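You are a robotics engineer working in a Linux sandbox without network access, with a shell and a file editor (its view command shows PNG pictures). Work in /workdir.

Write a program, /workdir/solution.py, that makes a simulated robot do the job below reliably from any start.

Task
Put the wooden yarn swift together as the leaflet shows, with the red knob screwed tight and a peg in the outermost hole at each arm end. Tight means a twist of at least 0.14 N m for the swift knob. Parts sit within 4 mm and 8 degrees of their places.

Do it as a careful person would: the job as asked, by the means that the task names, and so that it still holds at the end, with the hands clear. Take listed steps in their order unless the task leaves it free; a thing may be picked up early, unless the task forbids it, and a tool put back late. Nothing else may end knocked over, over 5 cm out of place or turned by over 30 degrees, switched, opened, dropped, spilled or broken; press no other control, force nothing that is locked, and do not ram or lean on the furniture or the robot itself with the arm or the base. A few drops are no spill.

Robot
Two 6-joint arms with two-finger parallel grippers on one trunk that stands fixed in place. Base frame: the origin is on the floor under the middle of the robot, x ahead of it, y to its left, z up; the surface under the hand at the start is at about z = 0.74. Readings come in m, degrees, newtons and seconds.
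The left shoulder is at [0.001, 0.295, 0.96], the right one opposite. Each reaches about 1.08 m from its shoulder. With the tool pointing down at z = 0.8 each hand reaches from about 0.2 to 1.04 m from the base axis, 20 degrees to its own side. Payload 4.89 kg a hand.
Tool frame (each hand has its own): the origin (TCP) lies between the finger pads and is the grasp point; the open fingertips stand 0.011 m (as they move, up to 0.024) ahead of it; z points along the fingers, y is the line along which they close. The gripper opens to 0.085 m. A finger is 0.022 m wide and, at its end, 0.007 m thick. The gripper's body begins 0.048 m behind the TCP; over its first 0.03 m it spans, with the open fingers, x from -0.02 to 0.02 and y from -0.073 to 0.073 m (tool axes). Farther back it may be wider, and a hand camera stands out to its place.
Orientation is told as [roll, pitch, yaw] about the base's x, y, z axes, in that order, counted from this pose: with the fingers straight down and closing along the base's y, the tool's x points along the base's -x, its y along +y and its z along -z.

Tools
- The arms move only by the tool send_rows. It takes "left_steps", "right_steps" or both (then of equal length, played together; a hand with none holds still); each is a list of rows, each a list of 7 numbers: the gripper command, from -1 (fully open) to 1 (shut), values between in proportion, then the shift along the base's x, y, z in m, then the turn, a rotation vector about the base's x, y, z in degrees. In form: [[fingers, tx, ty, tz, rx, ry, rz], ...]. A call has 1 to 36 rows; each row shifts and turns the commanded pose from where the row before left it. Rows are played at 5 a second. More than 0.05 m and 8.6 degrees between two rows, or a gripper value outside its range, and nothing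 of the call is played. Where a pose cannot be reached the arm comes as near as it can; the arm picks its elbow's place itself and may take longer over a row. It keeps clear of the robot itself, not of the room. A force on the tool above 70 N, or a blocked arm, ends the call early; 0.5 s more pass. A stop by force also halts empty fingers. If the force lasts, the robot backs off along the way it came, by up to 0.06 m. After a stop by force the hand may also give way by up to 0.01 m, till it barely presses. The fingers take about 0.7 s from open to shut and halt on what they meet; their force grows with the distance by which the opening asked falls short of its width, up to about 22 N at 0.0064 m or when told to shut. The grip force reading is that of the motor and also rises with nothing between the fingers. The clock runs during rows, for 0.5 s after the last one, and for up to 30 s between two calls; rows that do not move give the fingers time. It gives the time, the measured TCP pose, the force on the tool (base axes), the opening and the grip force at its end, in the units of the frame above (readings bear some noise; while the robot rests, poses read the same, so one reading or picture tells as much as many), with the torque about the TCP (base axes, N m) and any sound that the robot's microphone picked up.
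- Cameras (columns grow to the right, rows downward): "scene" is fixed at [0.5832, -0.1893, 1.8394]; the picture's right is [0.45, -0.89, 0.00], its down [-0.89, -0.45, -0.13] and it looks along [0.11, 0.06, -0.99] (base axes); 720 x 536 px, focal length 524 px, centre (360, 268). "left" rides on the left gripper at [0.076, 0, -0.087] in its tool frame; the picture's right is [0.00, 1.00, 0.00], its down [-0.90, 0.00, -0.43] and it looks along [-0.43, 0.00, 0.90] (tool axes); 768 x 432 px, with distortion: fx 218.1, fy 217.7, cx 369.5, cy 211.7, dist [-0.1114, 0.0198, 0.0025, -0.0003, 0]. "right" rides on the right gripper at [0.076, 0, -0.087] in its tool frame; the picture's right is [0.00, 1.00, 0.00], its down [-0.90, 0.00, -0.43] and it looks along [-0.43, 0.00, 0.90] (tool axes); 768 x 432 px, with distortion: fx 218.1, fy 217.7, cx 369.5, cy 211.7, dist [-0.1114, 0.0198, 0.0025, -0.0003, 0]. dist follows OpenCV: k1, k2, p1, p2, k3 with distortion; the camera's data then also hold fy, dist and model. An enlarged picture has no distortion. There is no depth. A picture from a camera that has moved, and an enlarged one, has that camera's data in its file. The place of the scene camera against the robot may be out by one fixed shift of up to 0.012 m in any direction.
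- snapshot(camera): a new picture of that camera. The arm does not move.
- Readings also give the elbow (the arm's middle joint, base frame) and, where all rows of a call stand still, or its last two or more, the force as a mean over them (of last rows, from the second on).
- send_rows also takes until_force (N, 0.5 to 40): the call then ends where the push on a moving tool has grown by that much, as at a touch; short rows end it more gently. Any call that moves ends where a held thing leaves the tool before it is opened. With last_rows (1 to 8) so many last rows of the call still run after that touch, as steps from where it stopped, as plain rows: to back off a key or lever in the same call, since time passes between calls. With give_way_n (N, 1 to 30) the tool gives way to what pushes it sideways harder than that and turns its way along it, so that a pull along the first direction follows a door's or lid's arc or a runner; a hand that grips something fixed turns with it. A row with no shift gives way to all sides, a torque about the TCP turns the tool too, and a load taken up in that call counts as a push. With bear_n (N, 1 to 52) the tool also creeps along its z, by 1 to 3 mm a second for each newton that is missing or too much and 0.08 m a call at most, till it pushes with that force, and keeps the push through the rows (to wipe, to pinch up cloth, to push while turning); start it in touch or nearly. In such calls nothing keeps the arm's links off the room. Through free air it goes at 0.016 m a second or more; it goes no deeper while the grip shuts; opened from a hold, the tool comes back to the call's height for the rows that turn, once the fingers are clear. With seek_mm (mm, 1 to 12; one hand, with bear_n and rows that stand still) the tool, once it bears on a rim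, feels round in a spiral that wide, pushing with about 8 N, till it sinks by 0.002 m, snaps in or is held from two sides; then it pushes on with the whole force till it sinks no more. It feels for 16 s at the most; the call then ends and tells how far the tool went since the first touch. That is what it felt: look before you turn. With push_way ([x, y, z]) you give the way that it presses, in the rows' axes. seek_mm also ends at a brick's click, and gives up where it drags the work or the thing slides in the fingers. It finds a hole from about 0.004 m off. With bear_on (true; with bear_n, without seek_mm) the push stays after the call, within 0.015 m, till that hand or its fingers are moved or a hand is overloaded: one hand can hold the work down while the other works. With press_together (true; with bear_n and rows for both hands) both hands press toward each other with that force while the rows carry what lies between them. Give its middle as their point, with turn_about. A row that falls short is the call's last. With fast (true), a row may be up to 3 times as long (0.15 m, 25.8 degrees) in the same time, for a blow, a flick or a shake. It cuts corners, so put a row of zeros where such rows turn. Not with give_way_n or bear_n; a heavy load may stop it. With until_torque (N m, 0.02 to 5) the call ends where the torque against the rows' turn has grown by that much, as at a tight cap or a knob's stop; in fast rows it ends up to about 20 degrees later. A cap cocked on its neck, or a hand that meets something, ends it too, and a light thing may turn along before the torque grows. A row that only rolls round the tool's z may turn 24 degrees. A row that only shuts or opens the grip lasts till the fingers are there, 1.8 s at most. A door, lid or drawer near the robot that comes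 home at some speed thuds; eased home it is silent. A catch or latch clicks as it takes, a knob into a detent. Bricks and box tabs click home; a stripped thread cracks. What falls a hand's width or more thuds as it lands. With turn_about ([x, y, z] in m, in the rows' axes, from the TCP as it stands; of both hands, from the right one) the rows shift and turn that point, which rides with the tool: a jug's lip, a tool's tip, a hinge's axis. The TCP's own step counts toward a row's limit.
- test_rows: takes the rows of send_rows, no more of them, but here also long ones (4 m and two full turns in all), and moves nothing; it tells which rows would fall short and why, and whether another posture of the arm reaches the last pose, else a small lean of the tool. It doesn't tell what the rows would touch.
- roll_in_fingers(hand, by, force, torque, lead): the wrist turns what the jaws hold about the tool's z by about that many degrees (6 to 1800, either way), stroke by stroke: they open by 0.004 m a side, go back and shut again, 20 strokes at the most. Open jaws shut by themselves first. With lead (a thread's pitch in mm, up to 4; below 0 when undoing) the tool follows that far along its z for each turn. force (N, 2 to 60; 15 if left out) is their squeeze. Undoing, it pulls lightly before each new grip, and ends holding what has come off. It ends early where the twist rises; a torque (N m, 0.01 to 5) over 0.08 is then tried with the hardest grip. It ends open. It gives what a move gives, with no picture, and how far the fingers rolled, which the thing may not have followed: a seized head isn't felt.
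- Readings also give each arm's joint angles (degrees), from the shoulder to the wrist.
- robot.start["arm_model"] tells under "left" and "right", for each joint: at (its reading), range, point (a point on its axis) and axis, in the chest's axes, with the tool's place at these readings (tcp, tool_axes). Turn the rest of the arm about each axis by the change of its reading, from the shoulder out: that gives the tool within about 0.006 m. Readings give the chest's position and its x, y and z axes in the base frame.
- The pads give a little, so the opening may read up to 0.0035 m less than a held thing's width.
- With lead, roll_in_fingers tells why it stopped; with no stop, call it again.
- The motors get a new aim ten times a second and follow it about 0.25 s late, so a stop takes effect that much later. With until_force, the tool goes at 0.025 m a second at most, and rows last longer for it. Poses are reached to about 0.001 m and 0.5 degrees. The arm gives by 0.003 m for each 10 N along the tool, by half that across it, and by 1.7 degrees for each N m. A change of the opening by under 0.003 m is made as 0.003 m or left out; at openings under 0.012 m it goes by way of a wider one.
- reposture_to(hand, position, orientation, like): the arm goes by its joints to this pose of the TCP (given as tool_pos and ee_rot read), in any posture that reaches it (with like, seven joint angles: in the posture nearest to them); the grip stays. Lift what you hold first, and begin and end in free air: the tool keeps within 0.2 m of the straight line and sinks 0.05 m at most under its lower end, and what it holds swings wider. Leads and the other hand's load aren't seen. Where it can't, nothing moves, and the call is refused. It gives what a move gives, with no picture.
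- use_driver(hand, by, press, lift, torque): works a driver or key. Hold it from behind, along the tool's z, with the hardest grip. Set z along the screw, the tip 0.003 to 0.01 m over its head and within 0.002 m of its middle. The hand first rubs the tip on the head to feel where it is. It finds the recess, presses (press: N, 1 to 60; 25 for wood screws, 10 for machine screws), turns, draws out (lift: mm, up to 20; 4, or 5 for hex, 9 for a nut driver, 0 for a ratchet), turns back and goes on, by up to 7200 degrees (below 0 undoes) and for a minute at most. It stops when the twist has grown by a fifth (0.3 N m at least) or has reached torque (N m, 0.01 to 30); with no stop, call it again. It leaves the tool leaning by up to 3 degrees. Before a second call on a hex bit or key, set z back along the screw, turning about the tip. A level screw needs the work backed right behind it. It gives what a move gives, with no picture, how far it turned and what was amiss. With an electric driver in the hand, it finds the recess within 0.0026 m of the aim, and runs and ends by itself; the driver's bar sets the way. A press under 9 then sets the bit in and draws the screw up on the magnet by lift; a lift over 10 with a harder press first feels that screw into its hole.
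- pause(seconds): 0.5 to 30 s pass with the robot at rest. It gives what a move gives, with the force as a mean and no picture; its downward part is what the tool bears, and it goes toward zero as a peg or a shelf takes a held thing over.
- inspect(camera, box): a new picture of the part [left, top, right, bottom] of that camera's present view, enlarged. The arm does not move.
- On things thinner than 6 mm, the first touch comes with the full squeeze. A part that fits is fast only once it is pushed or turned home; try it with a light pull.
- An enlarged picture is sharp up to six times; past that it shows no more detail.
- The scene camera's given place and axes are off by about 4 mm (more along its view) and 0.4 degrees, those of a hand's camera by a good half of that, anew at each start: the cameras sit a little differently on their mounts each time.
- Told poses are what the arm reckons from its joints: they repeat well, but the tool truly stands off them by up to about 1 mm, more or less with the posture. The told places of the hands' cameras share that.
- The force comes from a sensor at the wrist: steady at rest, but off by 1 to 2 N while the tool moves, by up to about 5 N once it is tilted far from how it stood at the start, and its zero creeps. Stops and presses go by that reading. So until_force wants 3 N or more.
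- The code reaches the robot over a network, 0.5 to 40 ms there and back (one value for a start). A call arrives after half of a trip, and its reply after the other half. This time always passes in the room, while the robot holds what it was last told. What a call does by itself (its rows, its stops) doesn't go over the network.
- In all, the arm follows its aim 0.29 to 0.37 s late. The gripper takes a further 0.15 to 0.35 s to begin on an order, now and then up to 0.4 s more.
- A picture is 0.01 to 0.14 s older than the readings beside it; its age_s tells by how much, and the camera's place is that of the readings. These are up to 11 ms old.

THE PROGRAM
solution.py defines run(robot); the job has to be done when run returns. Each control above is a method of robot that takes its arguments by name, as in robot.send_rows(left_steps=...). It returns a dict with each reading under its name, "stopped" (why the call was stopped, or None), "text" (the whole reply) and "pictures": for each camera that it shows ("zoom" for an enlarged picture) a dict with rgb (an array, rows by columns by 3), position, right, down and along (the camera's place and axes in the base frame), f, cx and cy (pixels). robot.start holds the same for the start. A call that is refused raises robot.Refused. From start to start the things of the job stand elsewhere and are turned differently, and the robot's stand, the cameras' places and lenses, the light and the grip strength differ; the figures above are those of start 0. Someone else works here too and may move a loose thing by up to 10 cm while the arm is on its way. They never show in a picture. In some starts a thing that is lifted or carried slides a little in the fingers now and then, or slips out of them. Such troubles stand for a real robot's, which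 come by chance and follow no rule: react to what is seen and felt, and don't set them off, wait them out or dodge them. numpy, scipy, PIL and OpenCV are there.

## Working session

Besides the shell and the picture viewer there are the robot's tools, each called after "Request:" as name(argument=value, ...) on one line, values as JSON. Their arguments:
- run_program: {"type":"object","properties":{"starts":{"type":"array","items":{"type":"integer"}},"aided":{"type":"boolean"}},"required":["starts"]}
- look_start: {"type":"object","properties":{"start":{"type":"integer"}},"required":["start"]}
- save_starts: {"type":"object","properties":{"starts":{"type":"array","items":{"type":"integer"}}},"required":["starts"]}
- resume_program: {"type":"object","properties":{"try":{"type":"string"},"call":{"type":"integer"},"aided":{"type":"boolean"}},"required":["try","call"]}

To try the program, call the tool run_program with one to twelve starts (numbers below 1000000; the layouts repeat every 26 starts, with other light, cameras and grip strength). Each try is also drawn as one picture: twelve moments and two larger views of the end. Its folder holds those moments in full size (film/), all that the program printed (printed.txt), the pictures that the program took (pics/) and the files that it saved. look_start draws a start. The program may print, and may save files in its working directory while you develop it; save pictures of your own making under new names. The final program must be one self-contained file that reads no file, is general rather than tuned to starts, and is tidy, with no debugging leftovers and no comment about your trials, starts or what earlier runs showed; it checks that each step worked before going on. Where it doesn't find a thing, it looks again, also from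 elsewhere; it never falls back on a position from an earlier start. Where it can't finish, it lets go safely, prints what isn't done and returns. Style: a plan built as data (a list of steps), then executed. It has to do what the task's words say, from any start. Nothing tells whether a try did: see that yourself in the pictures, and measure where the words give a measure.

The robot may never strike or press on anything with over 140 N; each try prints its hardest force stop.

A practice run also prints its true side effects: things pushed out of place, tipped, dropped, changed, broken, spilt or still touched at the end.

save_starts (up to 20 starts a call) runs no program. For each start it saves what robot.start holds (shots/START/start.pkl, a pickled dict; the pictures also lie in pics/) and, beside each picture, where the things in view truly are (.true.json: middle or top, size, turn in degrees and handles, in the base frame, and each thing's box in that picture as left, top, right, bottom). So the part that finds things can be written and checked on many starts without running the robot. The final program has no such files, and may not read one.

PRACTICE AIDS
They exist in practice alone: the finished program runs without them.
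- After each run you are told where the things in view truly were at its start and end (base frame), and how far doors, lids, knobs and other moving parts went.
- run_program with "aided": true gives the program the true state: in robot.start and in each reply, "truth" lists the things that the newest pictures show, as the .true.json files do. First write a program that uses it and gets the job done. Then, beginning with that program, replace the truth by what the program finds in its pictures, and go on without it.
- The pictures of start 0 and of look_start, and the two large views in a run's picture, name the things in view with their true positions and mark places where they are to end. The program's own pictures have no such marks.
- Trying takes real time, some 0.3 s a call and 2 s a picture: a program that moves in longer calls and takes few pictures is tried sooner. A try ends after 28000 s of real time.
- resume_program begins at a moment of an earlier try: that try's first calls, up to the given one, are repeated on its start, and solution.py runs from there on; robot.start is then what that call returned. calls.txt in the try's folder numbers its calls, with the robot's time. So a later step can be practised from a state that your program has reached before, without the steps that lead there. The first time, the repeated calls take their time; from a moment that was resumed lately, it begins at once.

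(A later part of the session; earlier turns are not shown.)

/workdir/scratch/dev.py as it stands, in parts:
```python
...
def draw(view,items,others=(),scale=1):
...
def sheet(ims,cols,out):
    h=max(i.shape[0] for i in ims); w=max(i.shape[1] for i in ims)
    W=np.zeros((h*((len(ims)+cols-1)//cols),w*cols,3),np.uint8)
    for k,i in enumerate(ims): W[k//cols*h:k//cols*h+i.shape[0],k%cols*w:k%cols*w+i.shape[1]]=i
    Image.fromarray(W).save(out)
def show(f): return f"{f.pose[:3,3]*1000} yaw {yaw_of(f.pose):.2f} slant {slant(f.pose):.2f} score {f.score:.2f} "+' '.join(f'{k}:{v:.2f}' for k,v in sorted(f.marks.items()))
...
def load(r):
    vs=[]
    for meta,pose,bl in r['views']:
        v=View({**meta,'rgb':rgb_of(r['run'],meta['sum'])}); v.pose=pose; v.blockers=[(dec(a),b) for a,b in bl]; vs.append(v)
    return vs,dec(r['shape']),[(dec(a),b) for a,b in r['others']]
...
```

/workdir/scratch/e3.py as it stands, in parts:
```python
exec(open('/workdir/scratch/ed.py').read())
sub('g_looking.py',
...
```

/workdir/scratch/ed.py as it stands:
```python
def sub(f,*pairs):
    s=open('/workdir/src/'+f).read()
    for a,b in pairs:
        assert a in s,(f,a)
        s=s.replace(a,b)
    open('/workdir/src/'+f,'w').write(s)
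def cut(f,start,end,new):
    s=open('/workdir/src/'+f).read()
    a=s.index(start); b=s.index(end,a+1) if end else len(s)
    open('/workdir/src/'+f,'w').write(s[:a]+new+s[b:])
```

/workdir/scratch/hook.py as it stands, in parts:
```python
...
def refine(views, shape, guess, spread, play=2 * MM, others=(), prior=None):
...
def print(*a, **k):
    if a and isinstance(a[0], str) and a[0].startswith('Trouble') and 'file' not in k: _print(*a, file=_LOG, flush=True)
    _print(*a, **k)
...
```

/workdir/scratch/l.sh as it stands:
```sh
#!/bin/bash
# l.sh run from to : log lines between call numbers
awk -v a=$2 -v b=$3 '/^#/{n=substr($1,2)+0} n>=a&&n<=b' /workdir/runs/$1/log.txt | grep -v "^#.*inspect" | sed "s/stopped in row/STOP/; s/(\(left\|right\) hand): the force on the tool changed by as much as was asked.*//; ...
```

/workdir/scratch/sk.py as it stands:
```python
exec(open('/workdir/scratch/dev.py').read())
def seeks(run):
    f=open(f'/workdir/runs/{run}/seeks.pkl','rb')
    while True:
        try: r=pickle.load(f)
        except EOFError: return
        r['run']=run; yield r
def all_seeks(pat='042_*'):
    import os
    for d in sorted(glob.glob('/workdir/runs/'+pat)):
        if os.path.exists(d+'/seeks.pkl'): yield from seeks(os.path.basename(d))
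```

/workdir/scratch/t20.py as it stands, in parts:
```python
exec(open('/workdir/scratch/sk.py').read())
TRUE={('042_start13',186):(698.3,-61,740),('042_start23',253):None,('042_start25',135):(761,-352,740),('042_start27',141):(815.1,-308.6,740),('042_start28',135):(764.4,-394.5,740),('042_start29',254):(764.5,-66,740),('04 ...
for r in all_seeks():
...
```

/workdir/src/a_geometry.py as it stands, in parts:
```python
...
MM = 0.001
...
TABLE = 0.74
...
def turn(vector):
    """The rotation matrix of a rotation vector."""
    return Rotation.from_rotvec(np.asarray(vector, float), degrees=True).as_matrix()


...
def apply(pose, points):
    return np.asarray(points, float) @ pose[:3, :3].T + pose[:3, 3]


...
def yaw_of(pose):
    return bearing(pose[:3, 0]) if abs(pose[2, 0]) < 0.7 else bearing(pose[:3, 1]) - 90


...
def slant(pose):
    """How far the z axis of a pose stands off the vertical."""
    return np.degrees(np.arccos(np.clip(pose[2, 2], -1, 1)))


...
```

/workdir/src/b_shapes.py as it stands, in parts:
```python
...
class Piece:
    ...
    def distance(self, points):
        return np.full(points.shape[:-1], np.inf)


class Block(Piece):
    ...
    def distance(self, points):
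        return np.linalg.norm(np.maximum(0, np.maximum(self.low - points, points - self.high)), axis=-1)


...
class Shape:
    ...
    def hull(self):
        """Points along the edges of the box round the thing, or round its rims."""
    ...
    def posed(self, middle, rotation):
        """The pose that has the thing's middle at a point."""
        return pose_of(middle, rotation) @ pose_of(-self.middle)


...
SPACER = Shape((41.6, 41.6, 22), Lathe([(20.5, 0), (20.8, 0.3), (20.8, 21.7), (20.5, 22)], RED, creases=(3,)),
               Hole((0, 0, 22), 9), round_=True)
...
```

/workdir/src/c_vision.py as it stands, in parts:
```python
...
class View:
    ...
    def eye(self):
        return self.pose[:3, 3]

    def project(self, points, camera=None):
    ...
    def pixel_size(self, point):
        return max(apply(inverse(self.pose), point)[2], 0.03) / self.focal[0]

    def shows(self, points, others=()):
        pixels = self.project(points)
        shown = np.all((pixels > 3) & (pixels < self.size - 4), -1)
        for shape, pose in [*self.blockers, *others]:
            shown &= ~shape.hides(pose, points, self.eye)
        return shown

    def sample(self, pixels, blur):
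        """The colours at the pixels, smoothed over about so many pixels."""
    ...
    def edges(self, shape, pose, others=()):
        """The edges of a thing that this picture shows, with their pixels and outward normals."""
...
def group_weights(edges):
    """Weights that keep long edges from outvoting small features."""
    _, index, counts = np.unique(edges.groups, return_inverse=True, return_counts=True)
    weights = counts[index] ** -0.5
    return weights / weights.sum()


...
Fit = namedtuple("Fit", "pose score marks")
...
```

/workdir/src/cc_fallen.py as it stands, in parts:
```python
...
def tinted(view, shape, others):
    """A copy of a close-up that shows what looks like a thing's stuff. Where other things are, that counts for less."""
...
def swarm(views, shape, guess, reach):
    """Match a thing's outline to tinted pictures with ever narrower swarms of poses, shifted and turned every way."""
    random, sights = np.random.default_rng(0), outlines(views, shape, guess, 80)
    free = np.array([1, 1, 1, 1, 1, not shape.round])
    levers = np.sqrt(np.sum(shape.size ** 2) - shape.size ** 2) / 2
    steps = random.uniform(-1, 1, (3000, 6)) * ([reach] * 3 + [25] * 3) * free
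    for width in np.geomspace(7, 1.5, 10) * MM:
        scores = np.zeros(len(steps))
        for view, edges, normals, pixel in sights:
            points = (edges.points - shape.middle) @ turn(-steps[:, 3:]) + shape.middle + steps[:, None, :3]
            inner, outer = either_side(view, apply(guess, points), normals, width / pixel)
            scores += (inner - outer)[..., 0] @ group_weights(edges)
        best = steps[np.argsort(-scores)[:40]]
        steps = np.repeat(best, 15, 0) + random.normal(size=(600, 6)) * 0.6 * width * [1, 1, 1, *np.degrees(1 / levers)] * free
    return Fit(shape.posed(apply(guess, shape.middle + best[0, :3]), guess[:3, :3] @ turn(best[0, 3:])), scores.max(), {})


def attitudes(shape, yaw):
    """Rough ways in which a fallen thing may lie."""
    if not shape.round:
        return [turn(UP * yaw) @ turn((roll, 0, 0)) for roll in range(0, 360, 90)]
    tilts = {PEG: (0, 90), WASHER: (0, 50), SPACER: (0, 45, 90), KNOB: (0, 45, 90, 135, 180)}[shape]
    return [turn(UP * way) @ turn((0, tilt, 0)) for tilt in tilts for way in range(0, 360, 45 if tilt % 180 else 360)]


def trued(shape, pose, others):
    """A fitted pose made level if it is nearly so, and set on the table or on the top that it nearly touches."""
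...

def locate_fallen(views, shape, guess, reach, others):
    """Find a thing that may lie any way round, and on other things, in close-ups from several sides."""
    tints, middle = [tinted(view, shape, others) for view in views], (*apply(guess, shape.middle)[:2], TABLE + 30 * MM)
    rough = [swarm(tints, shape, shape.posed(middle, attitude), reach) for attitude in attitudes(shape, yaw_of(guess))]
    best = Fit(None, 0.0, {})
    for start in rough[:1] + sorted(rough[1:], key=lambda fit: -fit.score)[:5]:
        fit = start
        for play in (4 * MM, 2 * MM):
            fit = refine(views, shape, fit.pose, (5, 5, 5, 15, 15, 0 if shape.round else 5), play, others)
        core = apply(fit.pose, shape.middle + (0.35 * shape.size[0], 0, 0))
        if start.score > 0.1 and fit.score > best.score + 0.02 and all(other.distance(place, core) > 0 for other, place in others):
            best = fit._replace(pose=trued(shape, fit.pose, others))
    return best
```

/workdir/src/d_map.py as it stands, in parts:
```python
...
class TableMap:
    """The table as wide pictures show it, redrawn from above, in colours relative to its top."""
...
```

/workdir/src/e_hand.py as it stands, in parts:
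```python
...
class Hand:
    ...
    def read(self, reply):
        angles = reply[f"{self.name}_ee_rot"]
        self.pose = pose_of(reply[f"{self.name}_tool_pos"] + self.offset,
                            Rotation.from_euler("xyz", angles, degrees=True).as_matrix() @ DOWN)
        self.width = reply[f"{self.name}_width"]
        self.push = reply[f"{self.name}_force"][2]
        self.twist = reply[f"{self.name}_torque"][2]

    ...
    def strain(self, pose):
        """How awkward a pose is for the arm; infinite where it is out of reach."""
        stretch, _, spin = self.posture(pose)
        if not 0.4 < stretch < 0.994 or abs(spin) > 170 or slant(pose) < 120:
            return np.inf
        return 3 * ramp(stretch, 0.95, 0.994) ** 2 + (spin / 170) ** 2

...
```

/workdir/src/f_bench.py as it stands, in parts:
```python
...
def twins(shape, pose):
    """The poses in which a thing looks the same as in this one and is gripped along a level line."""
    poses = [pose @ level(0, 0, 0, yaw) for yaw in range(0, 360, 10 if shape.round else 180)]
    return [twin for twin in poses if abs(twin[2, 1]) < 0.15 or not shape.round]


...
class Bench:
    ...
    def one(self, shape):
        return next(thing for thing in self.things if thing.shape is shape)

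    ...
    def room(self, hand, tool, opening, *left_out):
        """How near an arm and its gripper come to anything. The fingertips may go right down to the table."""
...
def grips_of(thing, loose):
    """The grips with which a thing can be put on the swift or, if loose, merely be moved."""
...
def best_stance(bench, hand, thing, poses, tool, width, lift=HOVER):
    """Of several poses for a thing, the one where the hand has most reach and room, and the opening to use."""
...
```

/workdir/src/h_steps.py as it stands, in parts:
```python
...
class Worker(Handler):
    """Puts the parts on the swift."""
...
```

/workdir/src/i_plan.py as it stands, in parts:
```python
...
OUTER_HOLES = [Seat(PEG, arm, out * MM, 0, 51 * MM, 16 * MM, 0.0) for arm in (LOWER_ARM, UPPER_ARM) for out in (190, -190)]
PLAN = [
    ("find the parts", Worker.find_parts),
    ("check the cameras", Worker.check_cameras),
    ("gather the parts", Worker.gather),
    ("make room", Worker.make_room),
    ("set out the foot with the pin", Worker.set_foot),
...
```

```bash
cd /workdir; cp -r src backups/src_042; python - <<'EOF'
exec(open('scratch/ed.py').read())
cut('cc_fallen.py','def locate_fallen','',  '''def densest(tints, shape, guess, reach):
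    """The point near a guess where tinted pictures agree best that a small thing's stuff is."""
    steps = np.arange(-reach, reach, 5 * MM)
    points = np.array(list(itertools.product(steps + guess[0], steps + guess[1], TABLE + np.arange(2, 80, 6) * MM)))
    votes = [view.sample(view.project(points), shape.size[0] / 4 / view.pixel_size(guess))[:, 0] * view.shows(points)
             for view in tints]
    return points[np.argmax(np.sum(np.sqrt(votes), 0))]


def locate_fallen(views, shape, guess, reach, others):
    """Find a thing that may lie any way round, and on other things, in close-ups from several sides."""
    def polished(pose):
        for play in (4 * MM, 2 * MM):
            pose, score, marks = refine(views, shape, pose, (5, 5, 5, 15, 15, 0 if shape.round else 5), play, others)
        core = apply(pose, shape.middle + (0.35 * shape.size[0], 0, 0))
        solid = apply(pose, shape.hull())[:, 2].min() > TABLE - 6 * MM and all(other.distance(place, core) > 0 for other, place in others)
        return Fit(pose, score * solid, marks)

    def merit(fit):
        return fit.score + 0.04 * (slant(fit.pose) < 20)

    tints, middle = [tinted(view, shape, others) for view in views], np.array([*apply(guess, shape.middle)[:2], TABLE + 30 * MM])
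    if shape.round:
        middle, reach = densest(tints, shape, middle, reach), shape.size.max() / 2
    rough = [swarm(tints, shape, shape.posed(middle, attitude), min(reach, 40 * MM)) for attitude in attitudes(shape, yaw_of(guess))]
    starts = [fit for fit in rough[:1] + sorted(rough[1:], key=lambda fit: -fit.score)[:5] if fit.score > 0.1]
    best = max((polished(start.pose) for start in starts), key=merit, default=Fit(guess, 0.0, {}))
    middle, rotation = apply(best.pose, shape.middle), best.pose[:3, :3]
    rolled = [np.eye(3)] if shape.round else [rotation @ turn((roll, 0, 0)) for roll in (90, 180, 270)]
    best = max([best] + [polished(shape.posed(middle, other)) for other in rolled], key=merit)
    return best._replace(pose=trued(shape, best.pose, others))
''')
EOF
cat > scratch/t21.py <<'EOF'
exec(open('/workdir/scratch/sk.py').read())
part=int(sys.argv[1]); only=sys.argv[2:] 
for i,r in enumerate(all_seeks('04[2-9]_*')):
    if i%2!=part or (only and r['shape'] not in only): continue
    vs,sh,ot=load(r); t=time.time()
    f=locate_fallen(vs,sh,r['guess'],100*MM,ot); o=r['fit']
    print(r['run'],r['n'],r['shape'],'was',(o[0][:3,3]*1000).round() if o[0] is not None else None,round(slant(o[0])) if o[0] is not None else '',round(o[1],2),'now',(f.pose[:3,3]*1000).round(),round(slant(f.pose)),round(f.score,2),f'{time.time()-t:.0f}s',flush=True)
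EOF
export OMP_NUM_THREADS=1; python scratch/t21.py 0 > /tmp/o0 & python scratch/t21.py 1 > /tmp/o1; wait; cat /tmp/o0 /tmp/o1 | sort -k3,3 -k1,1 -k2,2n | sed 's/042_start//; s/  */ /g'
```

```text
13 109 CROSS_FOOT was [799. -1. 752.] 4 0.97 now [799. -1. 752.] 4 0.97 3s
23 80 CROSS_FOOT was [947. 178. 740.] 0 0.95 now [947. 178. 740.] 0 0.95 4s
23 127 CROSS_FOOT was [759. -23. 753.] 3 0.96 now [759. -23. 753.] 3 0.96 4s
26 108 CROSS_FOOT was [776. 68. 765.] 179 0.92 now [776. 68. 765.] 179 0.92 4s
26 124 CROSS_FOOT was [777. 68. 765.] 179 0.93 now [777. 68. 765.] 179 0.93 4s
26 140 CROSS_FOOT was [776. 69. 765.] 179 0.91 now [776. 69. 765.] 179 0.91 4s
26 156 CROSS_FOOT was [776. 68. 765.] 179 0.92 now [776. 68. 765.] 179 0.92 4s
27 91 CROSS_FOOT was [912. 177. 740.] 0 0.92 now [912. 177. 740.] 0 0.92 4s
29 139 CROSS_FOOT was [781. 80. 740.] 0 0.9 now [781. 80. 740.] 0 0.9 4s
31 110 CROSS_FOOT was [762. 33. 740.] 0 0.91 now [762. 33. 740.] 0 0.91 4s
4 192 CROSS_FOOT was [897. 274. 740.] 0 0.94 now [897. 274. 740.] 0 0.94 4s
25 165 KNOB was [882. 141. 740.] 0 0.91 now [882. 141. 740.] 0 0.91 6s
28 165 KNOB was [823. 271. 740.] 0 0.87 now [823. 271. 740.] 0 0.87 6s
7 240 KNOB was None 0.0 now [689. 84. 841.] 14 0.1 4s
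7 241 KNOB was [848. 19. 766.] 179 0.88 now [848. 19. 766.] 179 0.87 6s
7 251 KNOB was [838. 188. 757.] 90 0.93 now [838. 188. 757.] 90 0.93 6s
13 221 LOWER_ARM was [ 674. -144. 783.] 180 0.93 now [ 674. -144. 764.] 0 0.99 4s
13 231 LOWER_ARM was [ 674. -144. 764.] 0 0.98 now [ 674. -144. 764.] 0 0.98 4s
27 162 LOWER_ARM was [697. 125. 770.] 176 0.86 now [696. 124. 752.] 5 0.89 5s
27 172 LOWER_ARM was [696. 124. 752.] 5 0.91 now [696. 124. 752.] 5 0.91 4s
29 275 LOWER_ARM was [ 743. -106. 781.] 179 0.94 now [ 743. -106. 764.] 0 0.92 4s
29 285 LOWER_ARM was [ 744. -106. 764.] 0 0.95 now [ 744. -106. 764.] 0 0.95 4s
4 293 LOWER_ARM was [656. 88. 740.] 0 0.97 now [656. 88. 740.] 0 0.97 4s
25 187 PEG was [ 790. -562. 769.] 102 0.98 now [ 790. -562. 769.] 102 0.98 4s
25 210 PEG was [626. 55. 748.] 90 0.99 now [626. 55. 748.] 90 0.99 4s
28 187 PEG was [ 848. -370. 748.] 90 0.99 now [ 848. -370. 748.] 89 0.99 4s
28 206 PEG was [599. 25. 748.] 90 0.98 now [599. 25. 748.] 90 0.98 4s
7 284 PEG was [ 877. -327. 748.] 90 0.98 now [ 877. -327. 748.] 90 0.97 4s
7 303 PEG was [610. 10. 748.] 90 0.99 now [610. 10. 748.] 90 0.99 4s
13 88 PIN_FOOT was [ 789. -170. 740.] 0 0.86 now [ 789. -170. 740.] 0 0.86 4s
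23 106 PIN_FOOT was [779. -77. 740.] 0 0.91 now [779. -77. 740.] 0 0.91 4s
26 85 PIN_FOOT was [ 765. -131. 740.] 0 0.93 now [ 765. -131. 740.] 0 0.93 4s
29 90 PIN_FOOT was [ 808. -195. 740.] 0 0.9 now [ 808. -195. 740.] 0 0.9 4s
31 89 PIN_FOOT was [ 792. -166. 740.] 0 0.89 now [ 792. -166. 740.] 0 0.89 4s
4 88 PIN_FOOT was [773. -85. 765.] 180 0.78 now [773. -85. 740.] 0 0.89 4s
4 107 PIN_FOOT was [773. -85. 765.] 180 0.74 now [773. -85. 740.] 0 0.85 4s
4 126 PIN_FOOT was [773. -85. 765.] 180 0.73 now [773. -85. 740.] 0 0.86 4s
4 145 PIN_FOOT was [774. -85. 740.] 0 0.86 now [774. -85. 740.] 0 0.86 4s
13 157 SPACER was [775. -11. 740.] 0 0.95 now [775. -11. 740.] 0 0.95 5s
23 175 SPACER was [818. 12. 761.] 90 0.97 now [818. 12. 761.] 90 0.97 5s
23 193 SPACER was [836. 81. 761.] 90 0.85 now [836. 81. 761.] 90 0.84 5s
23 207 SPACER was [825. 62. 761.] 90 0.8 now [836. 81. 761.] 90 0.82 5s
27 116 SPACER was [ 683. -287. 740.] 0 0.9 now [ 683. -287. 740.] 0 0.9 5s
29 210 SPACER was [807. 50. 740.] 0 0.9 now [807. 50. 740.] 0 0.91 5s
31 158 SPACER was [ 824. -131. 761.] 90 0.98 now [ 824. -131. 761.] 90 0.98 5s
31 172 SPACER was [ 824. -130. 761.] 90 0.95 now [ 824. -130. 761.] 90 0.95 5s
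31 186 SPACER was [ 824. -131. 761.] 90 0.97 now [ 824. -131. 761.] 90 0.97 5s
31 200 SPACER was [ 824. -130. 761.] 90 0.97 now [ 836. -149. 761.] 90 0.94 5s
4 217 SPACER was [793. 40. 740.] 0 0.85 now [793. 40. 740.] 0 0.85 5s
13 267 UPPER_ARM was [ 815. -601. 760.] 5 0.95 now [ 815. -601. 760.] 5 0.95 4s
27 208 UPPER_ARM was [ 674. -140. 809.] 171 0.72 now [ 676. -140. 792.] 9 0.98 4s
27 216 UPPER_ARM was [ 674. -140. 809.] 171 0.72 now [ 677. -140. 792.] 9 0.97 4s
27 224 UPPER_ARM was [ 674. -140. 809.] 171 0.72 now [ 676. -140. 791.] 9 0.98 5s
27 232 UPPER_ARM was [ 676. -140. 792.] 9 0.98 now [ 676. -140. 792.] 9 0.98 4s
29 321 UPPER_ARM was [ 717. -551. 762.] 142 0.46 now [ 710. -543. 762.] 142 0.48 4s
29 322 UPPER_ARM was [ 666. -463. 762.] 85 0.57 now [ 652. -474. 756.] 89 0.7 4s
29 330 UPPER_ARM was [ 667. -463. 758.] 92 0.74 now [ 652. -474. 758.] 88 0.74 4s
29 338 UPPER_ARM was [ 726. -543. 758.] 92 0.45 now [ 710. -552. 758.] 89 0.48 4s
29 339 UPPER_ARM was [ 657. -469. 766.] 137 0.57 now [ 659. -469. 754.] 49 0.61 4s
29 347 UPPER_ARM was [ 667. -463. 758.] 92 0.72 now [ 652. -474. 758.] 89 0.74 4s
4 312 UPPER_ARM was [733. -67. 792.] 7 0.88 now [733. -67. 792.] 7 0.88 4s
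13 186 WASHER was [698. -63. 746.] 22 0.58 now [698. -61. 740.] 0 0.97 4s
13 200 WASHER was [698. -61. 740.] 0 0.97 now [698. -61. 740.] 0 0.97 3s
23 253 WASHER was [ 810. -151. 700.] 66 0.67 now [ 787. -157. 765.] 4 0.42 4s
23 267 WASHER was [ 793. -159. 760.] 68 0.53 now [ 795. -156. 762.] 60 0.53 4s
23 282 WASHER was [ 794. -157. 758.] 90 0.51 now [ 790. -162. 769.] 74 0.51 4s
23 296 WASHER was [ 794. -162. 749.] 62 0.52 now [ 794. -162. 749.] 62 0.52 4s
24 135 WASHER was [ 743. -264. 747.] 27 0.56 now [ 739. -258. 750.] 4 0.54 4s
24 144 WASHER was [ 746. -279. 738.] 53 0.54 now [ 743. -273. 750.] 5 0.57 4s
24 153 WASHER was [ 748. -282. 744.] 55 0.57 now [ 750. -279. 740.] 0 0.92 4s
24 162 WASHER was [ 746. -273. 750.] 68 0.49 now [ 746. -275. 747.] 4 0.57 4s
25 135 WASHER was [ 762. -349. 741.] 16 0.69 now [ 756. -340. 750.] 4 0.57 4s
25 144 WASHER was [ 761. -353. 740.] 0 0.94 now [ 761. -353. 740.] 0 0.94 4s
27 141 WASHER was [ 815. -309. 740.] 0 1.0 now [ 815. -309. 740.] 0 1.0 4s
28 135 WASHER was [ 764. -394. 740.] 0 0.94 now [ 764. -394. 740.] 0 0.95 4s
28 144 WASHER was [ 764. -395. 740.] 0 0.96 now [ 764. -395. 740.] 0 0.96 4s
29 239 WASHER was [ 740. -122. 794.] 29 0.6 now [765. -66. 740.] 0 0.9 3s
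29 254 WASHER was [765. -66. 740.] 0 0.87 now [765. -66. 740.] 0 0.88 3s
32 135 WASHER was [ 789. -299. 740.] 60 0.44 now [ 794. -291. 748.] 46 0.42 3s
32 139 WASHER was [ 786. -294. 752.] 82 0.38 now [ 793. -299. 743.] 12 0.9 3s
32 140 WASHER was [ 796. -295. 748.] 76 0.51 now [ 788. -291. 751.] 5 0.49 3s
32 148 WASHER was [ 800. -293. 730.] 65 0.43 now [ 796. -287. 740.] 10 0.4 3s
32 152 WASHER was [ 800. -289. 729.] 76 0.46 now [ 793. -299. 743.] 13 0.92 4s
32 160 WASHER was [ 798. -292. 731.] 14 0.52 now [ 791. -287. 738.] 13 0.37 4s
32 169 WASHER was [ 793. -299. 744.] 13 0.91 now [ 794. -287. 739.] 6 0.39 4s
4 242 WASHER was [ 771. -327. 750.] 39 0.49 now [ 766. -321. 750.] 4 0.51 4s
4 257 WASHER was [ 771. -329. 740.] 0 0.95 now [ 771. -329. 740.] 0 0.94 4s
4 272 WASHER was [ 772. -333. 740.] 0 0.94 now [ 772. -333. 740.] 0 0.94 4s
7 219 WASHER was [ 810. -360. 740.] 0 0.93 now [ 805. -351. 749.] 4 0.53 4s
```

```bash
cd /workdir; cat > scratch/t22.py <<'EOF'
exec(open('/workdir/scratch/sk.py').read())
want=[tuple(a.split('/')) for a in sys.argv[1:]]; ims=[]
for s,n in want:
    r=next(r for r in seeks(s if '_' in s else '042_start'+s) if r['n']==int(n))
    vs,sh,ot=load(r); f=locate_fallen(vs,sh,r['guess'],100*MM,ot); print(s,n,show(f))
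    for v in vs:
        im=draw(v,[(sh,f.pose)],ot); k=480/im.shape[1]; ims.append(cv2.resize(im,None,fx=k,fy=k,interpolation=cv2.INTER_AREA)[:300])
    t=tinted(vs[1],sh,ot); k=480/t.rgb.shape[1]; ims.append(cv2.resize((t.rgb*255).astype(np.uint8),None,fx=k,fy=k)[:300])
sheet(ims,4,'/workdir/scratch/a.png')
EOF
python scratch/t22.py 7/219 32/169 23/296 26/108 29/330
```

```text
7 219 [ 804.7  -351.26  749.31] yaw -66.61 slant 4.36 score 0.53 body:0.42 hole:0.63
32 169 [ 793.62 -287.37  739.08] yaw 37.19 slant 5.58 score 0.39 body:0.18 hole:0.60
23 296 [ 794.14 -162.28  748.86] yaw 35.92 slant 61.67 score 0.52 body:0.42 hole:0.61
26 108 [776.34  68.41 764.66] yaw 17.87 slant 179.34 score 0.92 end:0.93 notch:0.91 side:0.91
29 330 [ 652.26 -473.83  757.74] yaw 126.56 slant 88.47 score 0.74 end:1.00 hole:0.46 notch:0.90 side:0.95 sockets:0.42
```

View /workdir/scratch/a.png

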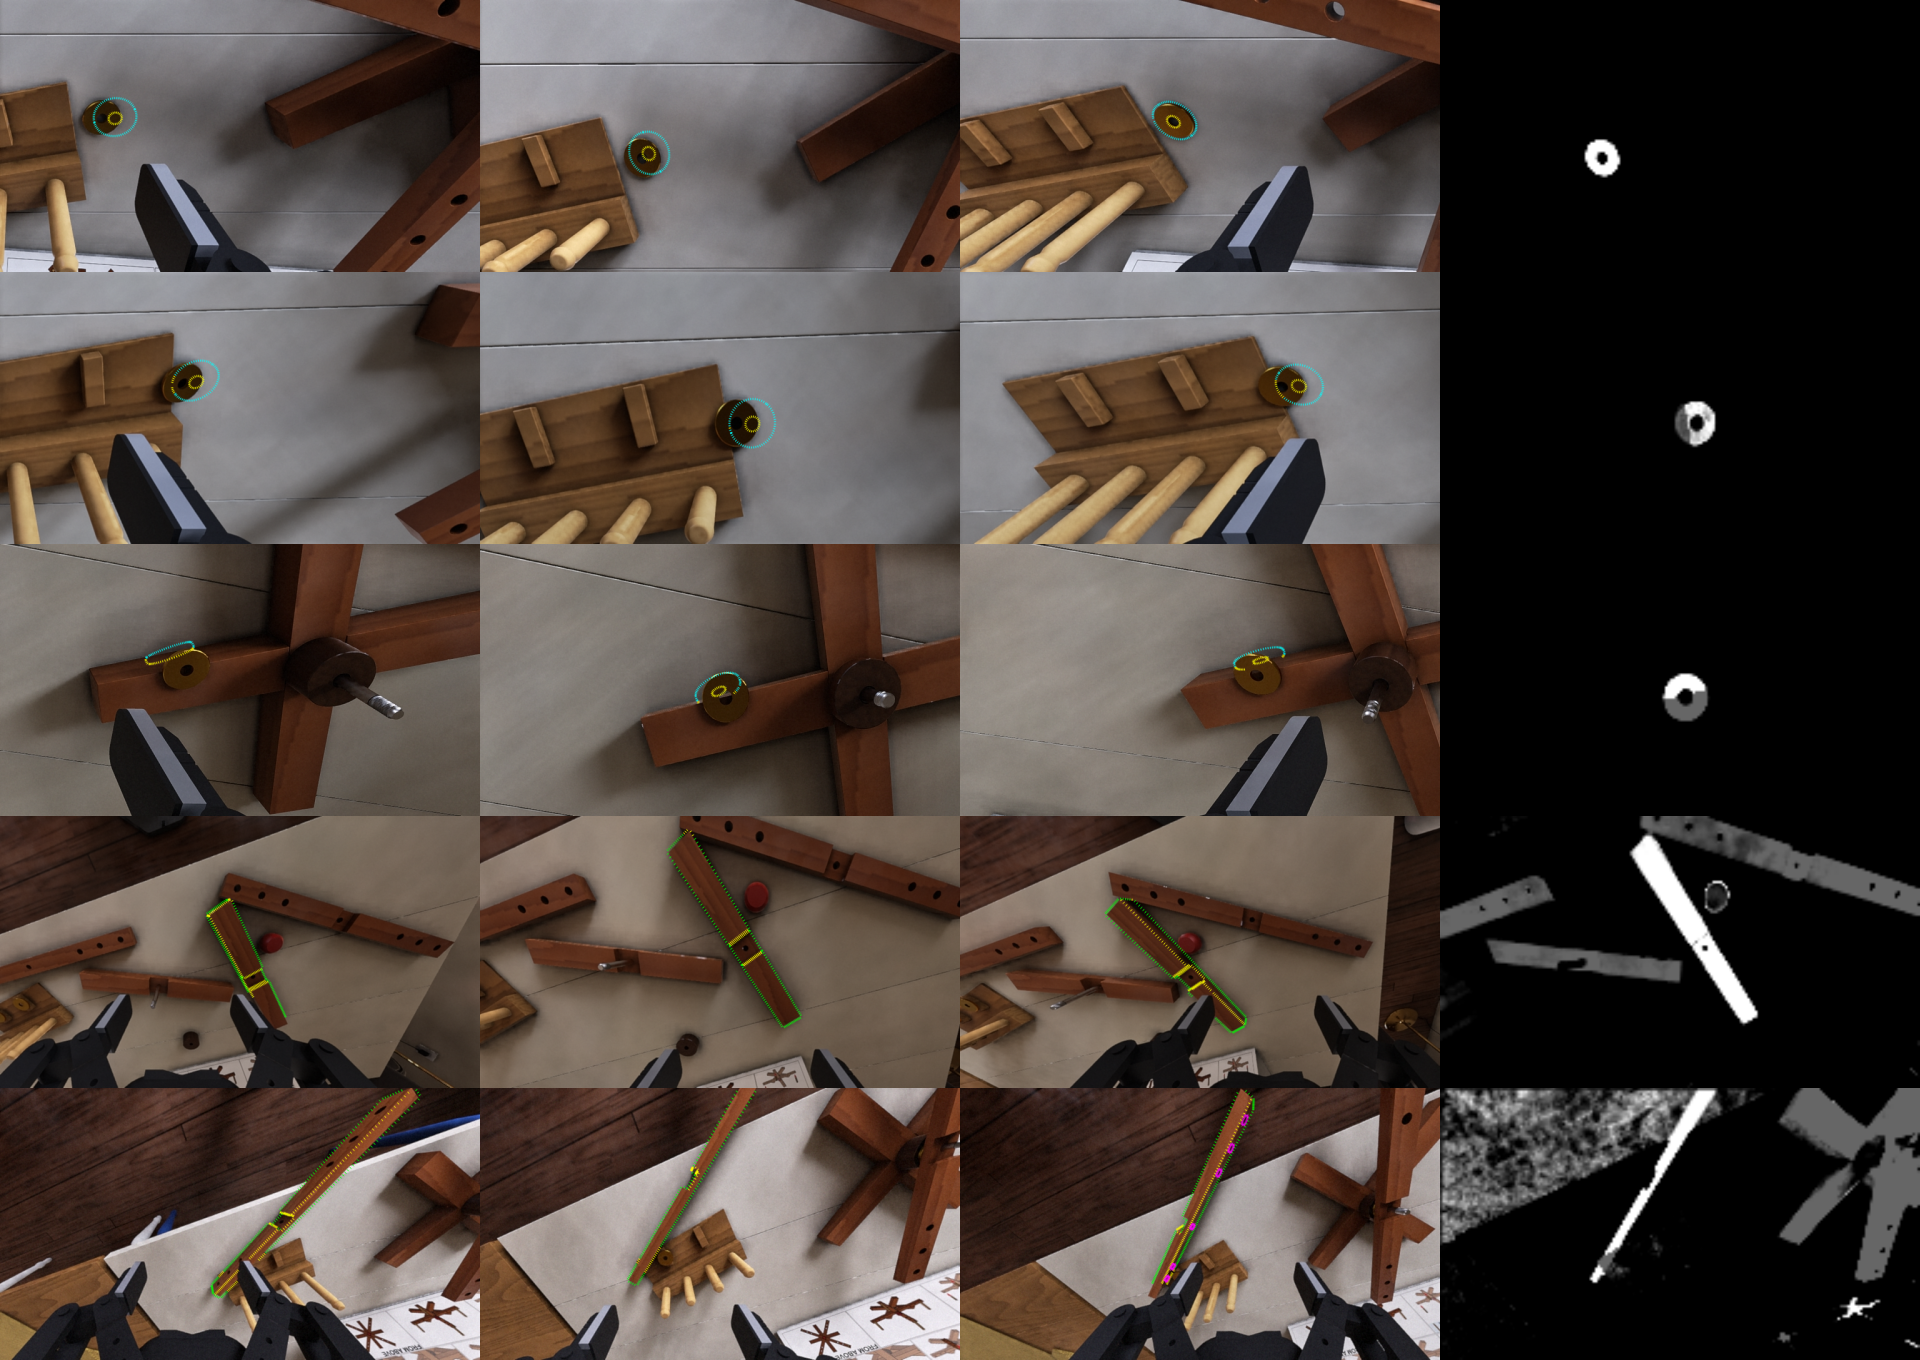

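```bash
cd /workdir; python - <<'EOF'
exec(open('scratch/ed.py').read())
sub('cc_fallen.py',('''            scores += (inner - outer)[..., 0] @ group_weights(edges)''','''            scores += (inner - outer)[..., 0] @ (group_weights(edges) * ~np.isin(edges.groups, ("hole", "sockets")))'''))
EOF
export OMP_NUM_THREADS=1; python scratch/t21.py 0 WASHER SPACER UPPER_ARM > /tmp/o0 & python scratch/t21.py 1 WASHER SPACER UPPER_ARM > /tmp/o1; wait; cat /tmp/o0 /tmp/o1 | sort -k3,3 -k1,1 -k2,2n | sed 's/042_start//; s/  */ /g; s/was.*now//'; cat scratch/t17.py
```

```text
13 157 SPACER  [775. -11. 740.] 0 0.95 4s
23 175 SPACER  [818. 12. 761.] 90 0.97 4s
23 193 SPACER  [836. 81. 761.] 90 0.85 5s
23 207 SPACER  [836. 81. 761.] 90 0.81 4s
27 116 SPACER  [ 683. -287. 740.] 0 0.91 5s
29 210 SPACER  [808. 50. 740.] 0 0.9 4s
31 158 SPACER  [ 824. -131. 761.] 90 0.98 5s
31 172 SPACER  [ 824. -130. 761.] 90 0.95 5s
31 186 SPACER  [ 824. -131. 761.] 90 0.97 5s
31 200 SPACER  [ 824. -130. 761.] 90 0.97 5s
4 217 SPACER  [793. 39. 740.] 0 0.85 5s
13 267 UPPER_ARM  [ 815. -601. 760.] 5 0.95 4s
27 208 UPPER_ARM  [ 676. -140. 792.] 9 0.98 4s
27 216 UPPER_ARM  [ 677. -140. 792.] 9 0.97 4s
27 224 UPPER_ARM  [ 676. -140. 791.] 9 0.98 4s
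27 232 UPPER_ARM  [ 676. -140. 792.] 9 0.98 4s
29 321 UPPER_ARM  [ 717. -551. 762.] 142 0.46 4s
29 322 UPPER_ARM  [ 652. -474. 756.] 89 0.7 4s
29 330 UPPER_ARM  [ 660. -475. 762.] 141 0.56 4s
29 338 UPPER_ARM  [ 710. -552. 758.] 89 0.48 4s
29 339 UPPER_ARM  [ 661. -486. 757.] 89 0.63 4s
29 347 UPPER_ARM  [ 652. -474. 758.] 89 0.76 4s
4 312 UPPER_ARM  [733. -67. 792.] 7 0.88 4s
13 186 WASHER  [698. -61. 740.] 0 0.97 3s
13 200 WASHER  [698. -61. 740.] 0 0.97 3s
23 253 WASHER  [ 798. -155. 764.] 0 0.93 3s
23 267 WASHER  [ 798. -156. 764.] 0 0.94 3s
23 282 WASHER  [ 798. -155. 764.] 0 0.94 3s
23 296 WASHER  [ 798. -155. 764.] 0 0.94 3s
24 135 WASHER  [ 744. -266. 740.] 0 0.9 3s
24 144 WASHER  [ 748. -279. 740.] 0 0.93 3s
24 153 WASHER  [ 750. -279. 740.] 0 0.93 3s
24 162 WASHER  [ 750. -279. 740.] 0 0.94 3s
25 135 WASHER  [ 761. -349. 740.] 0 0.91 3s
25 144 WASHER  [ 761. -353. 740.] 0 0.94 3s
27 141 WASHER  [ 815. -309. 740.] 0 1.0 3s
28 135 WASHER  [ 764. -394. 740.] 0 0.95 3s
28 144 WASHER  [ 764. -395. 740.] 0 0.96 3s
29 239 WASHER  [765. -66. 740.] 0 0.91 3s
29 254 WASHER  [765. -66. 740.] 0 0.88 3s
32 135 WASHER  [ 793. -299. 743.] 11 0.92 3s
32 139 WASHER  [ 793. -299. 743.] 12 0.92 3s
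32 140 WASHER  [ 793. -299. 743.] 11 0.9 3s
32 148 WASHER  [ 793. -299. 744.] 13 0.93 3s
32 152 WASHER  [ 793. -299. 744.] 13 0.93 3s
32 160 WASHER  [ 793. -299. 743.] 12 0.93 3s
32 169 WASHER  [ 793. -299. 744.] 13 0.93 3s
4 242 WASHER  [ 771. -329. 740.] 0 0.87 4s
4 257 WASHER  [ 771. -329. 740.] 0 0.95 3s
4 272 WASHER  [ 772. -333. 740.] 0 0.95 3s
7 219 WASHER  [ 810. -360. 740.] 0 0.93 3s
# offline: do grips/rooms still come out with the link model
exec(open('/workdir/scratch/dev.py').read())
class R: pass
for run in sys.argv[1:]:
    r=R(); r.start=pickle.load(open(run+'/start.pkl','rb')); w=Worker(r); out=[]
    for k in (2,5,6,7,8,9,10,11,13,14,15,16):
        try: st=pickle.load(open(f'{run}/state{k}.pkl','rb'))
        except FileNotFoundError: break
        for t,d in zip(w.bench.things,st['things']): t.__dict__.update(d)
        w.site=st['site']; t0=time.time()
        if k==2:
            for t in w.bench.things:
                if t.shape in (SPACER,KNOB) and w.is_far(t):
                    way=w.choose_grip([t],None,True); out.append(f'{t.name}:{way[2].cost:.1f}+{way[3].cost:.1f}' if way else t.name+':NONE')
                if t.shape in YAWS and w.is_far(t):
                    try: s=w.choose_slide(t); out.append(f'slide:{s[3].cost:.1f}')
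                    except Trouble: out.append('slide:NONE')
            continue
        seat=PLAN[k][2]
        if k>12:
            pegs=[t.pose for t in w.bench.swift() if t.shape is PEG]
            free=[s for s in seat if all(apart(w.place_of(s),p)>0.05 for p in pegs)]
            seat=max(free,key=lambda s:w.place_of(s)[0,3]-sum(o.on is s.on for o in free))
        things=[t for t in w.bench.things if t.shape is seat.shape and not t.seated]
        way=w.choose_grip(things,w.place_of(seat),False)
        out.append(f'{k}:{way[2].cost:.1f}' if way else f'{k}:NONE')
    print(run,' '.join(out))
```

```bash
cd /workdir; cat > scratch/st.py <<'EOF'
exec(open('/workdir/scratch/dev.py').read())
class R: pass
_SEATS = [p[2] for p in PLAN if len(p) > 2 and isinstance(p[2], Seat)] + OUTER_HOLES
def state(run,k):
    run='/workdir/runs/'+run
    r=R(); r.start=pickle.load(open(run+'/start.pkl','rb')); w=Worker(r); st=pickle.load(open(f'{run}/state{k}.pkl','rb'))
    w.site=st['site']; w.bench.map=TableMap.__new__(TableMap); w.bench.map.top=st['top']
    for t,d in zip(w.bench.things,st['things']):
        t.__dict__.update(d); t.seat=_SEATS[t.seat] if isinstance(getattr(t,'seat',None),int) else None
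    for h,d in zip(w.hands,st['hands']):
        h.__dict__.update(d); h.held=None if d['held'] is None else w.bench.things[d['held']]; h.pose=h.aim; h.width=h.opening
    return w
def ps(p): return f"{p[:3,3]*1000} yaw {yaw_of(p):.0f} tilt {slant(p):.0f}"
EOF
ls runs/042_start31/staterec* runs/042_start23/staterec*; cat > scratch/t23.py <<'EOF'
exec(open('/workdir/scratch/st.py').read())
w=state('042_start31',sys.argv[1]); t=w.bench.one(SPACER)
for x in w.bench.things: print(x.name,ps(x.pose),x.seated,x.doubted)
for g in grips_of(t,True):
    out=[]
    for h in w.hands:
        s=best_stance(w.bench,h,t,twins(SPACER,t.pose),g.tool,g.width)
        out.append((round(s.cost,1),round(h.strain(t.pose@g.tool),1),round(w.bench.room(h,t.pose@g.tool,0.05,t)*1000,1)))
    print(ps(t.pose@g.tool),round(g.cost,1),out,len(twins(SPACER,t.pose)))
EOF
python scratch/t23.py rec$(ls runs/042_start31/staterec* | sed 's/.*rec//; s/.pkl//' | sort -n | tail -1) | sed 's/np.float64//g'
```

```text
runs/042_start23/staterec145.pkl
runs/042_start23/staterec223.pkl
runs/042_start23/staterec275.pkl
runs/042_start23/staterec348.pkl
runs/042_start23/staterec368.pkl
runs/042_start23/staterec395.pkl
runs/042_start23/staterec41.pkl
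runs/042_start23/staterec415.pkl
runs/042_start23/staterec98.pkl
runs/042_start31/staterec111.pkl
runs/042_start31/staterec186.pkl
runs/042_start31/staterec206.pkl
runs/042_start31/staterec226.pkl
runs/042_start31/staterec246.pkl
runs/042_start31/staterec65.pkl
rack [ 810.76 -485.56  740.  ] yaw 16 tilt 0 False False
lower arm [835.74 374.95 740.  ] yaw -0 tilt 0 False False
upper arm [ 638.1  -448.87  740.  ] yaw 90 tilt 0 False False
cross foot [735.88 -84.46 740.  ] yaw 38 tilt 0 True False
pin foot [735.9  -84.42 740.  ] yaw -52 tilt 0 True False
knob [854.63 240.08 740.  ] yaw 0 tilt 0 False False
spacer [ 823.64 -130.59  760.8 ] yaw -55 tilt 90 False False
leaflet [1040.11  -31.57  736.11] yaw -2 tilt 0 False False
washer [ 771.24 -455.43  754.  ] yaw 16 tilt 0 False False
washer [ 793.65 -532.22  754.  ] yaw 16 tilt 0 False False
peg [ 820.47 -404.6   746.  ] yaw 16 tilt 0 False False
peg [ 834.48 -452.6   746.  ] yaw 16 tilt 0 False False
peg [ 848.48 -500.6   746.  ] yaw 16 tilt 0 False False
peg [ 862.49 -548.59  746.  ] yaw 16 tilt 0 False False
[ 831.68 -142.05  776.14] yaw 125 tilt 180 0.0 [(inf, inf, (0.0)), (inf, (0.1), (0.0))] 2
[ 828.67 -137.77  775.21] yaw 125 tilt 160 1.7 [(inf, (0.0), (0.0)), (inf, (0.2), (0.0))] 2
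[ 834.69 -146.33  775.21] yaw 125 tilt 160 1.7 [(inf, inf, (0.0)), (inf, (0.1), (0.0))] 2
[ 826.64 -134.87  773.37] yaw 125 tilt 145 2.9 [(inf, (0.0), (0.0)), (inf, (0.2), (0.0))] 2
[ 836.73 -149.23  773.37] yaw 125 tilt 145 2.9 [(inf, inf, (0.0)), (inf, (0.1), (0.0))] 2
[ 837.91 -150.91  771.65] yaw -55 tilt 135 3.8 [(inf, inf, (0.0)), (inf, (0.5), (0.0))] 2
[ 838.89 -152.31  769.61] yaw -55 tilt 125 4.6 [(inf, inf, (0.0)), (inf, inf, (0.0))] 2
[ 831.68 -142.05  776.14] yaw -55 tilt 180 0.0 [(inf, inf, (0.0)), (inf, (0.5), (0.0))] 2
[ 834.69 -146.33  775.21] yaw -55 tilt 160 1.7 [(inf, inf, (0.0)), (inf, (0.5), (0.0))] 2
[ 828.67 -137.77  775.21] yaw -55 tilt 160 1.7 [(inf, (0.8), (0.0)), (inf, (0.4), (0.0))] 2
[ 836.73 -149.23  773.37] yaw -55 tilt 145 2.9 [(inf, inf, (0.0)), (inf, (0.6), (0.0))] 2
[ 826.64 -134.87  773.37] yaw -55 tilt 145 2.9 [(inf, (0.8), (0.0)), (inf, (0.4), (0.0))] 2
[ 825.46 -133.19  771.65] yaw -235 tilt 135 3.8 [(inf, (0.8), (0.0)), (inf, (0.4), (0.0))] 2
[ 824.48 -131.79  769.61] yaw -235 tilt 125 4.6 [(inf, (0.9), (-1.8)), (inf, (0.4), (-1.8))] 2
```

```bash
cd /workdir; grep -n "INJECT drop of peg at row 2 of 3" runs/042_start25/log.txt; ./scratch/l.sh 042_start25 419 440 200 | cut -c1-200
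```

```text
748:   INJECT drop of peg at row 2 of 3
#419 t1060.3 r 6r d[0. 0. 30.] -> [775.1 -560.2 850.3] [0.4, -18.3, 26.6] w15.7 F[0.4, 1.3, 0.8] T[-0.18, 0.07, -0.03] e91.9
#420 t1068.9 r 34r d[78.3 637.4 53. ] -> [853.1 76.7 903.5] [0.2, -18.1, 28.5] w15.7 F[-0.3, 0.9, 1.2] T[-0.14, 0.0, 0.01] e39.7
 fit224 PEG #421 [854. 77.3 828.4] yaw 28.5 sl 1.0 d[0.8 0.2 -0.6] score 0.89 body:0.89
 fit225 PEG #421 [853.8 77. 829. ] yaw 28.5 sl 0.3 d[-0.2 -0.3 0.6] score 0.77 body:0.77
 HOLD True [22.5 -0.4 70.6] [-0. 18. -0.]
 fit226 GROUP #422 [852.2 78.4 788.8] yaw 59.0 sl 0.0 d[0.9 0.1 -0.2] score 0.87 end:0.92 side:0.99 sockets:0.72
 INJECT drop of peg at row 2 of 3
#423 t1071.4 r 6r d[-1.7 1.5 -0.2] -> [851.5 77.9 903.5] [0.3, -18.1, 28.5] w31.6 F[0.4, 1.0, 1.3] T[-0.15, 0.08, 0.01] e39.9
#424 t1072.2 r 1r d[0. 0. 0.] -> [851.5 77.9 903.5] [0.3, -18.1, 28.5] w31.6 F[0.3, 1.3, 1.0] T[-0.19, 0.05, -0.01] e39.9
#425 t1073.4 r 1r d[0 0 0] -> [851.4 77.9 903.5] [0.2, -18.1, 28.5] w16.0 F[0.2, 1.0, 1.0] T[-0.18, 0.05, 0.0] e39.9
Trouble: the right hand did not get where it was sent (injected)
== RECOVER call 425 t 1073.4
#426 t1074.3 l 1r d[0. 0. 0.] -> [498.7 518.6 1050.6] [-0.2, 0.1, -0.3] w85.1 F[0.0, 0.3, 0.4] T[-0.01, -0.01, 0.03] e110.1
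#427 t1075.5 l 3r d[0. 0. 0.] -> [498.7 518.6 1050.6] [-0.2, 0.1, -0.3] w85.1 F[-0.2, 0.1, 0.2] T[0.0, -0.04, 0.03] e110.1
#428 t1076.9 r 4r d[0. 0. 9.1] -> [851.5 77.8 912.5] [0.2, -18.0, 28.5] w16.0 F[0.0, 0.5, 0.9] T[-0.18, 0.1, -0.02] e39.2
#429 t1085.7 r 34r d[-76.9 -638. -57.3] -> [773.5 -559.1 854.9] [0.1, -17.9, 26.8] w16.0 F[-0.1, 1.2, 1.0] T[-0.18, 0.03, 0.02] e91.9
 fit227 PEG #430 [772.9 -559.9 779.7] yaw 26.8 sl 2.4 d[-1.4 -0.7 -0.8] score 0.61 body:0.61
 fit228 PEG #430 [764.1 -566.1 780.2] yaw 26.8 sl 4.5 d[0.6 -0.2 -0.3] score 0.38 body:0.38
 fit229 PEG #430 [773.9 -559.5 780.5] yaw 26.8 sl 0.2 d[1. 0.4 0.8] score 0.52 body:0.52
 HOLD True [23. -0.6 70.4] [-0. 18. -0.]
#431 t1087.1 r 3r d[0.4 0.4 -0. ] -> [773.8 -558.7 855. ] [0.0, -17.7, 26.8] w16.0 F[-0.2, 0.6, 1.1] T[-0.28, 0.1, 0.01] e91.8
#432 t1088.5 r 7r d[0. 0. -27.] uf4.0 -> [774.5 -558.7 846.4] [0.2, -17.9, 26.8] w16.0 F[0.0, 0.9, 1.4] T[-0.13, -0.01, 0.01] STOP 5 
Trouble: something is in the way of the peg
== RECOVER call 432 t 1088.5
#433 t1089.3 l 1r d[0. 0. 0.] -> [498.7 518.6 1050.5] [-0.2, 0.1, -0.4] w85.1 F[0.2, 0.0, 0.0] T[0.01, 0.02, 0.03] e110.1
#434 t1090.5 l 3r d[0. 0. 0.] -> [498.7 518.6 1050.5] [-0.2, 0.1, -0.3] w85.1 F[-0.2, -0.3, 0.2] T[0.06, -0.03, 0.04] e110.1
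#435 t1093.9 r 14r d[0. 0. 66.2] -> [773.8 -558. 912.1] [0.1, -17.9, 26.8] w16.0 F[-0.1, 1.2, 0.2] T[-0.16, 0.0, -0.04] e89.2
#436 t1098.0 r 15r d[120.8 -50.8 -63.3] -> [894.8 -608.9 848.5] [-0.4, -18.3, -19.9] w16.0 F[0.5, 2.1, 0.2] T[-0.28, 0.11, -0.05] e67.4
 fit230 PEG #437 [894.4 -609.5 773.4] yaw -20.1 sl 3.6 d[-0.7 0.5 -0.7] score 0.58 body:0.58
 fit231 PEG #437 [895.1 -609.8 773.4] yaw -20.1 sl 2.7 d[-2.9 1.3 -0.8] score 0.61 body:0.61
 fit232 PEG #437 [898.5 -611.4 774.2] yaw -20.1 sl 0.5 d[3.4 -1.6 0.8] score 0.37 body:0.37
 HOLD False [23. -0.6 70.4] [-0. 18. -0.]
#438 t1099.3 r 3r d[0. 0. 0.] -> [894.7 -608.9 848.7] [-0.4, -18.3, -19.9] w16.0 F[0.4, 2.2, 0.4] T[-0.3, 0.1, -0.05] e67.4
#439 t1100.8 r 7r d[0. 0. -27.] uf4.0 -> [894.7 -608.7 840.2] [-0.4, -18.2, -19.9] w16.0 F[0.0, 1.3, 1.5] T[-0.16, 0.07, 0.0] STOP 4 
Trouble: something is in the way of the peg
== RECOVER call 439 t 1100.8
#440 t1101.6 l 1r d[0. 0. 0.] -> [498.7 518.6 1050.5] [-0.2, 0.1, -0.4] w85.1 F[-0.1, 0.3, -0.1] T[-0.04, -0.01, 0.02] e110.1
```

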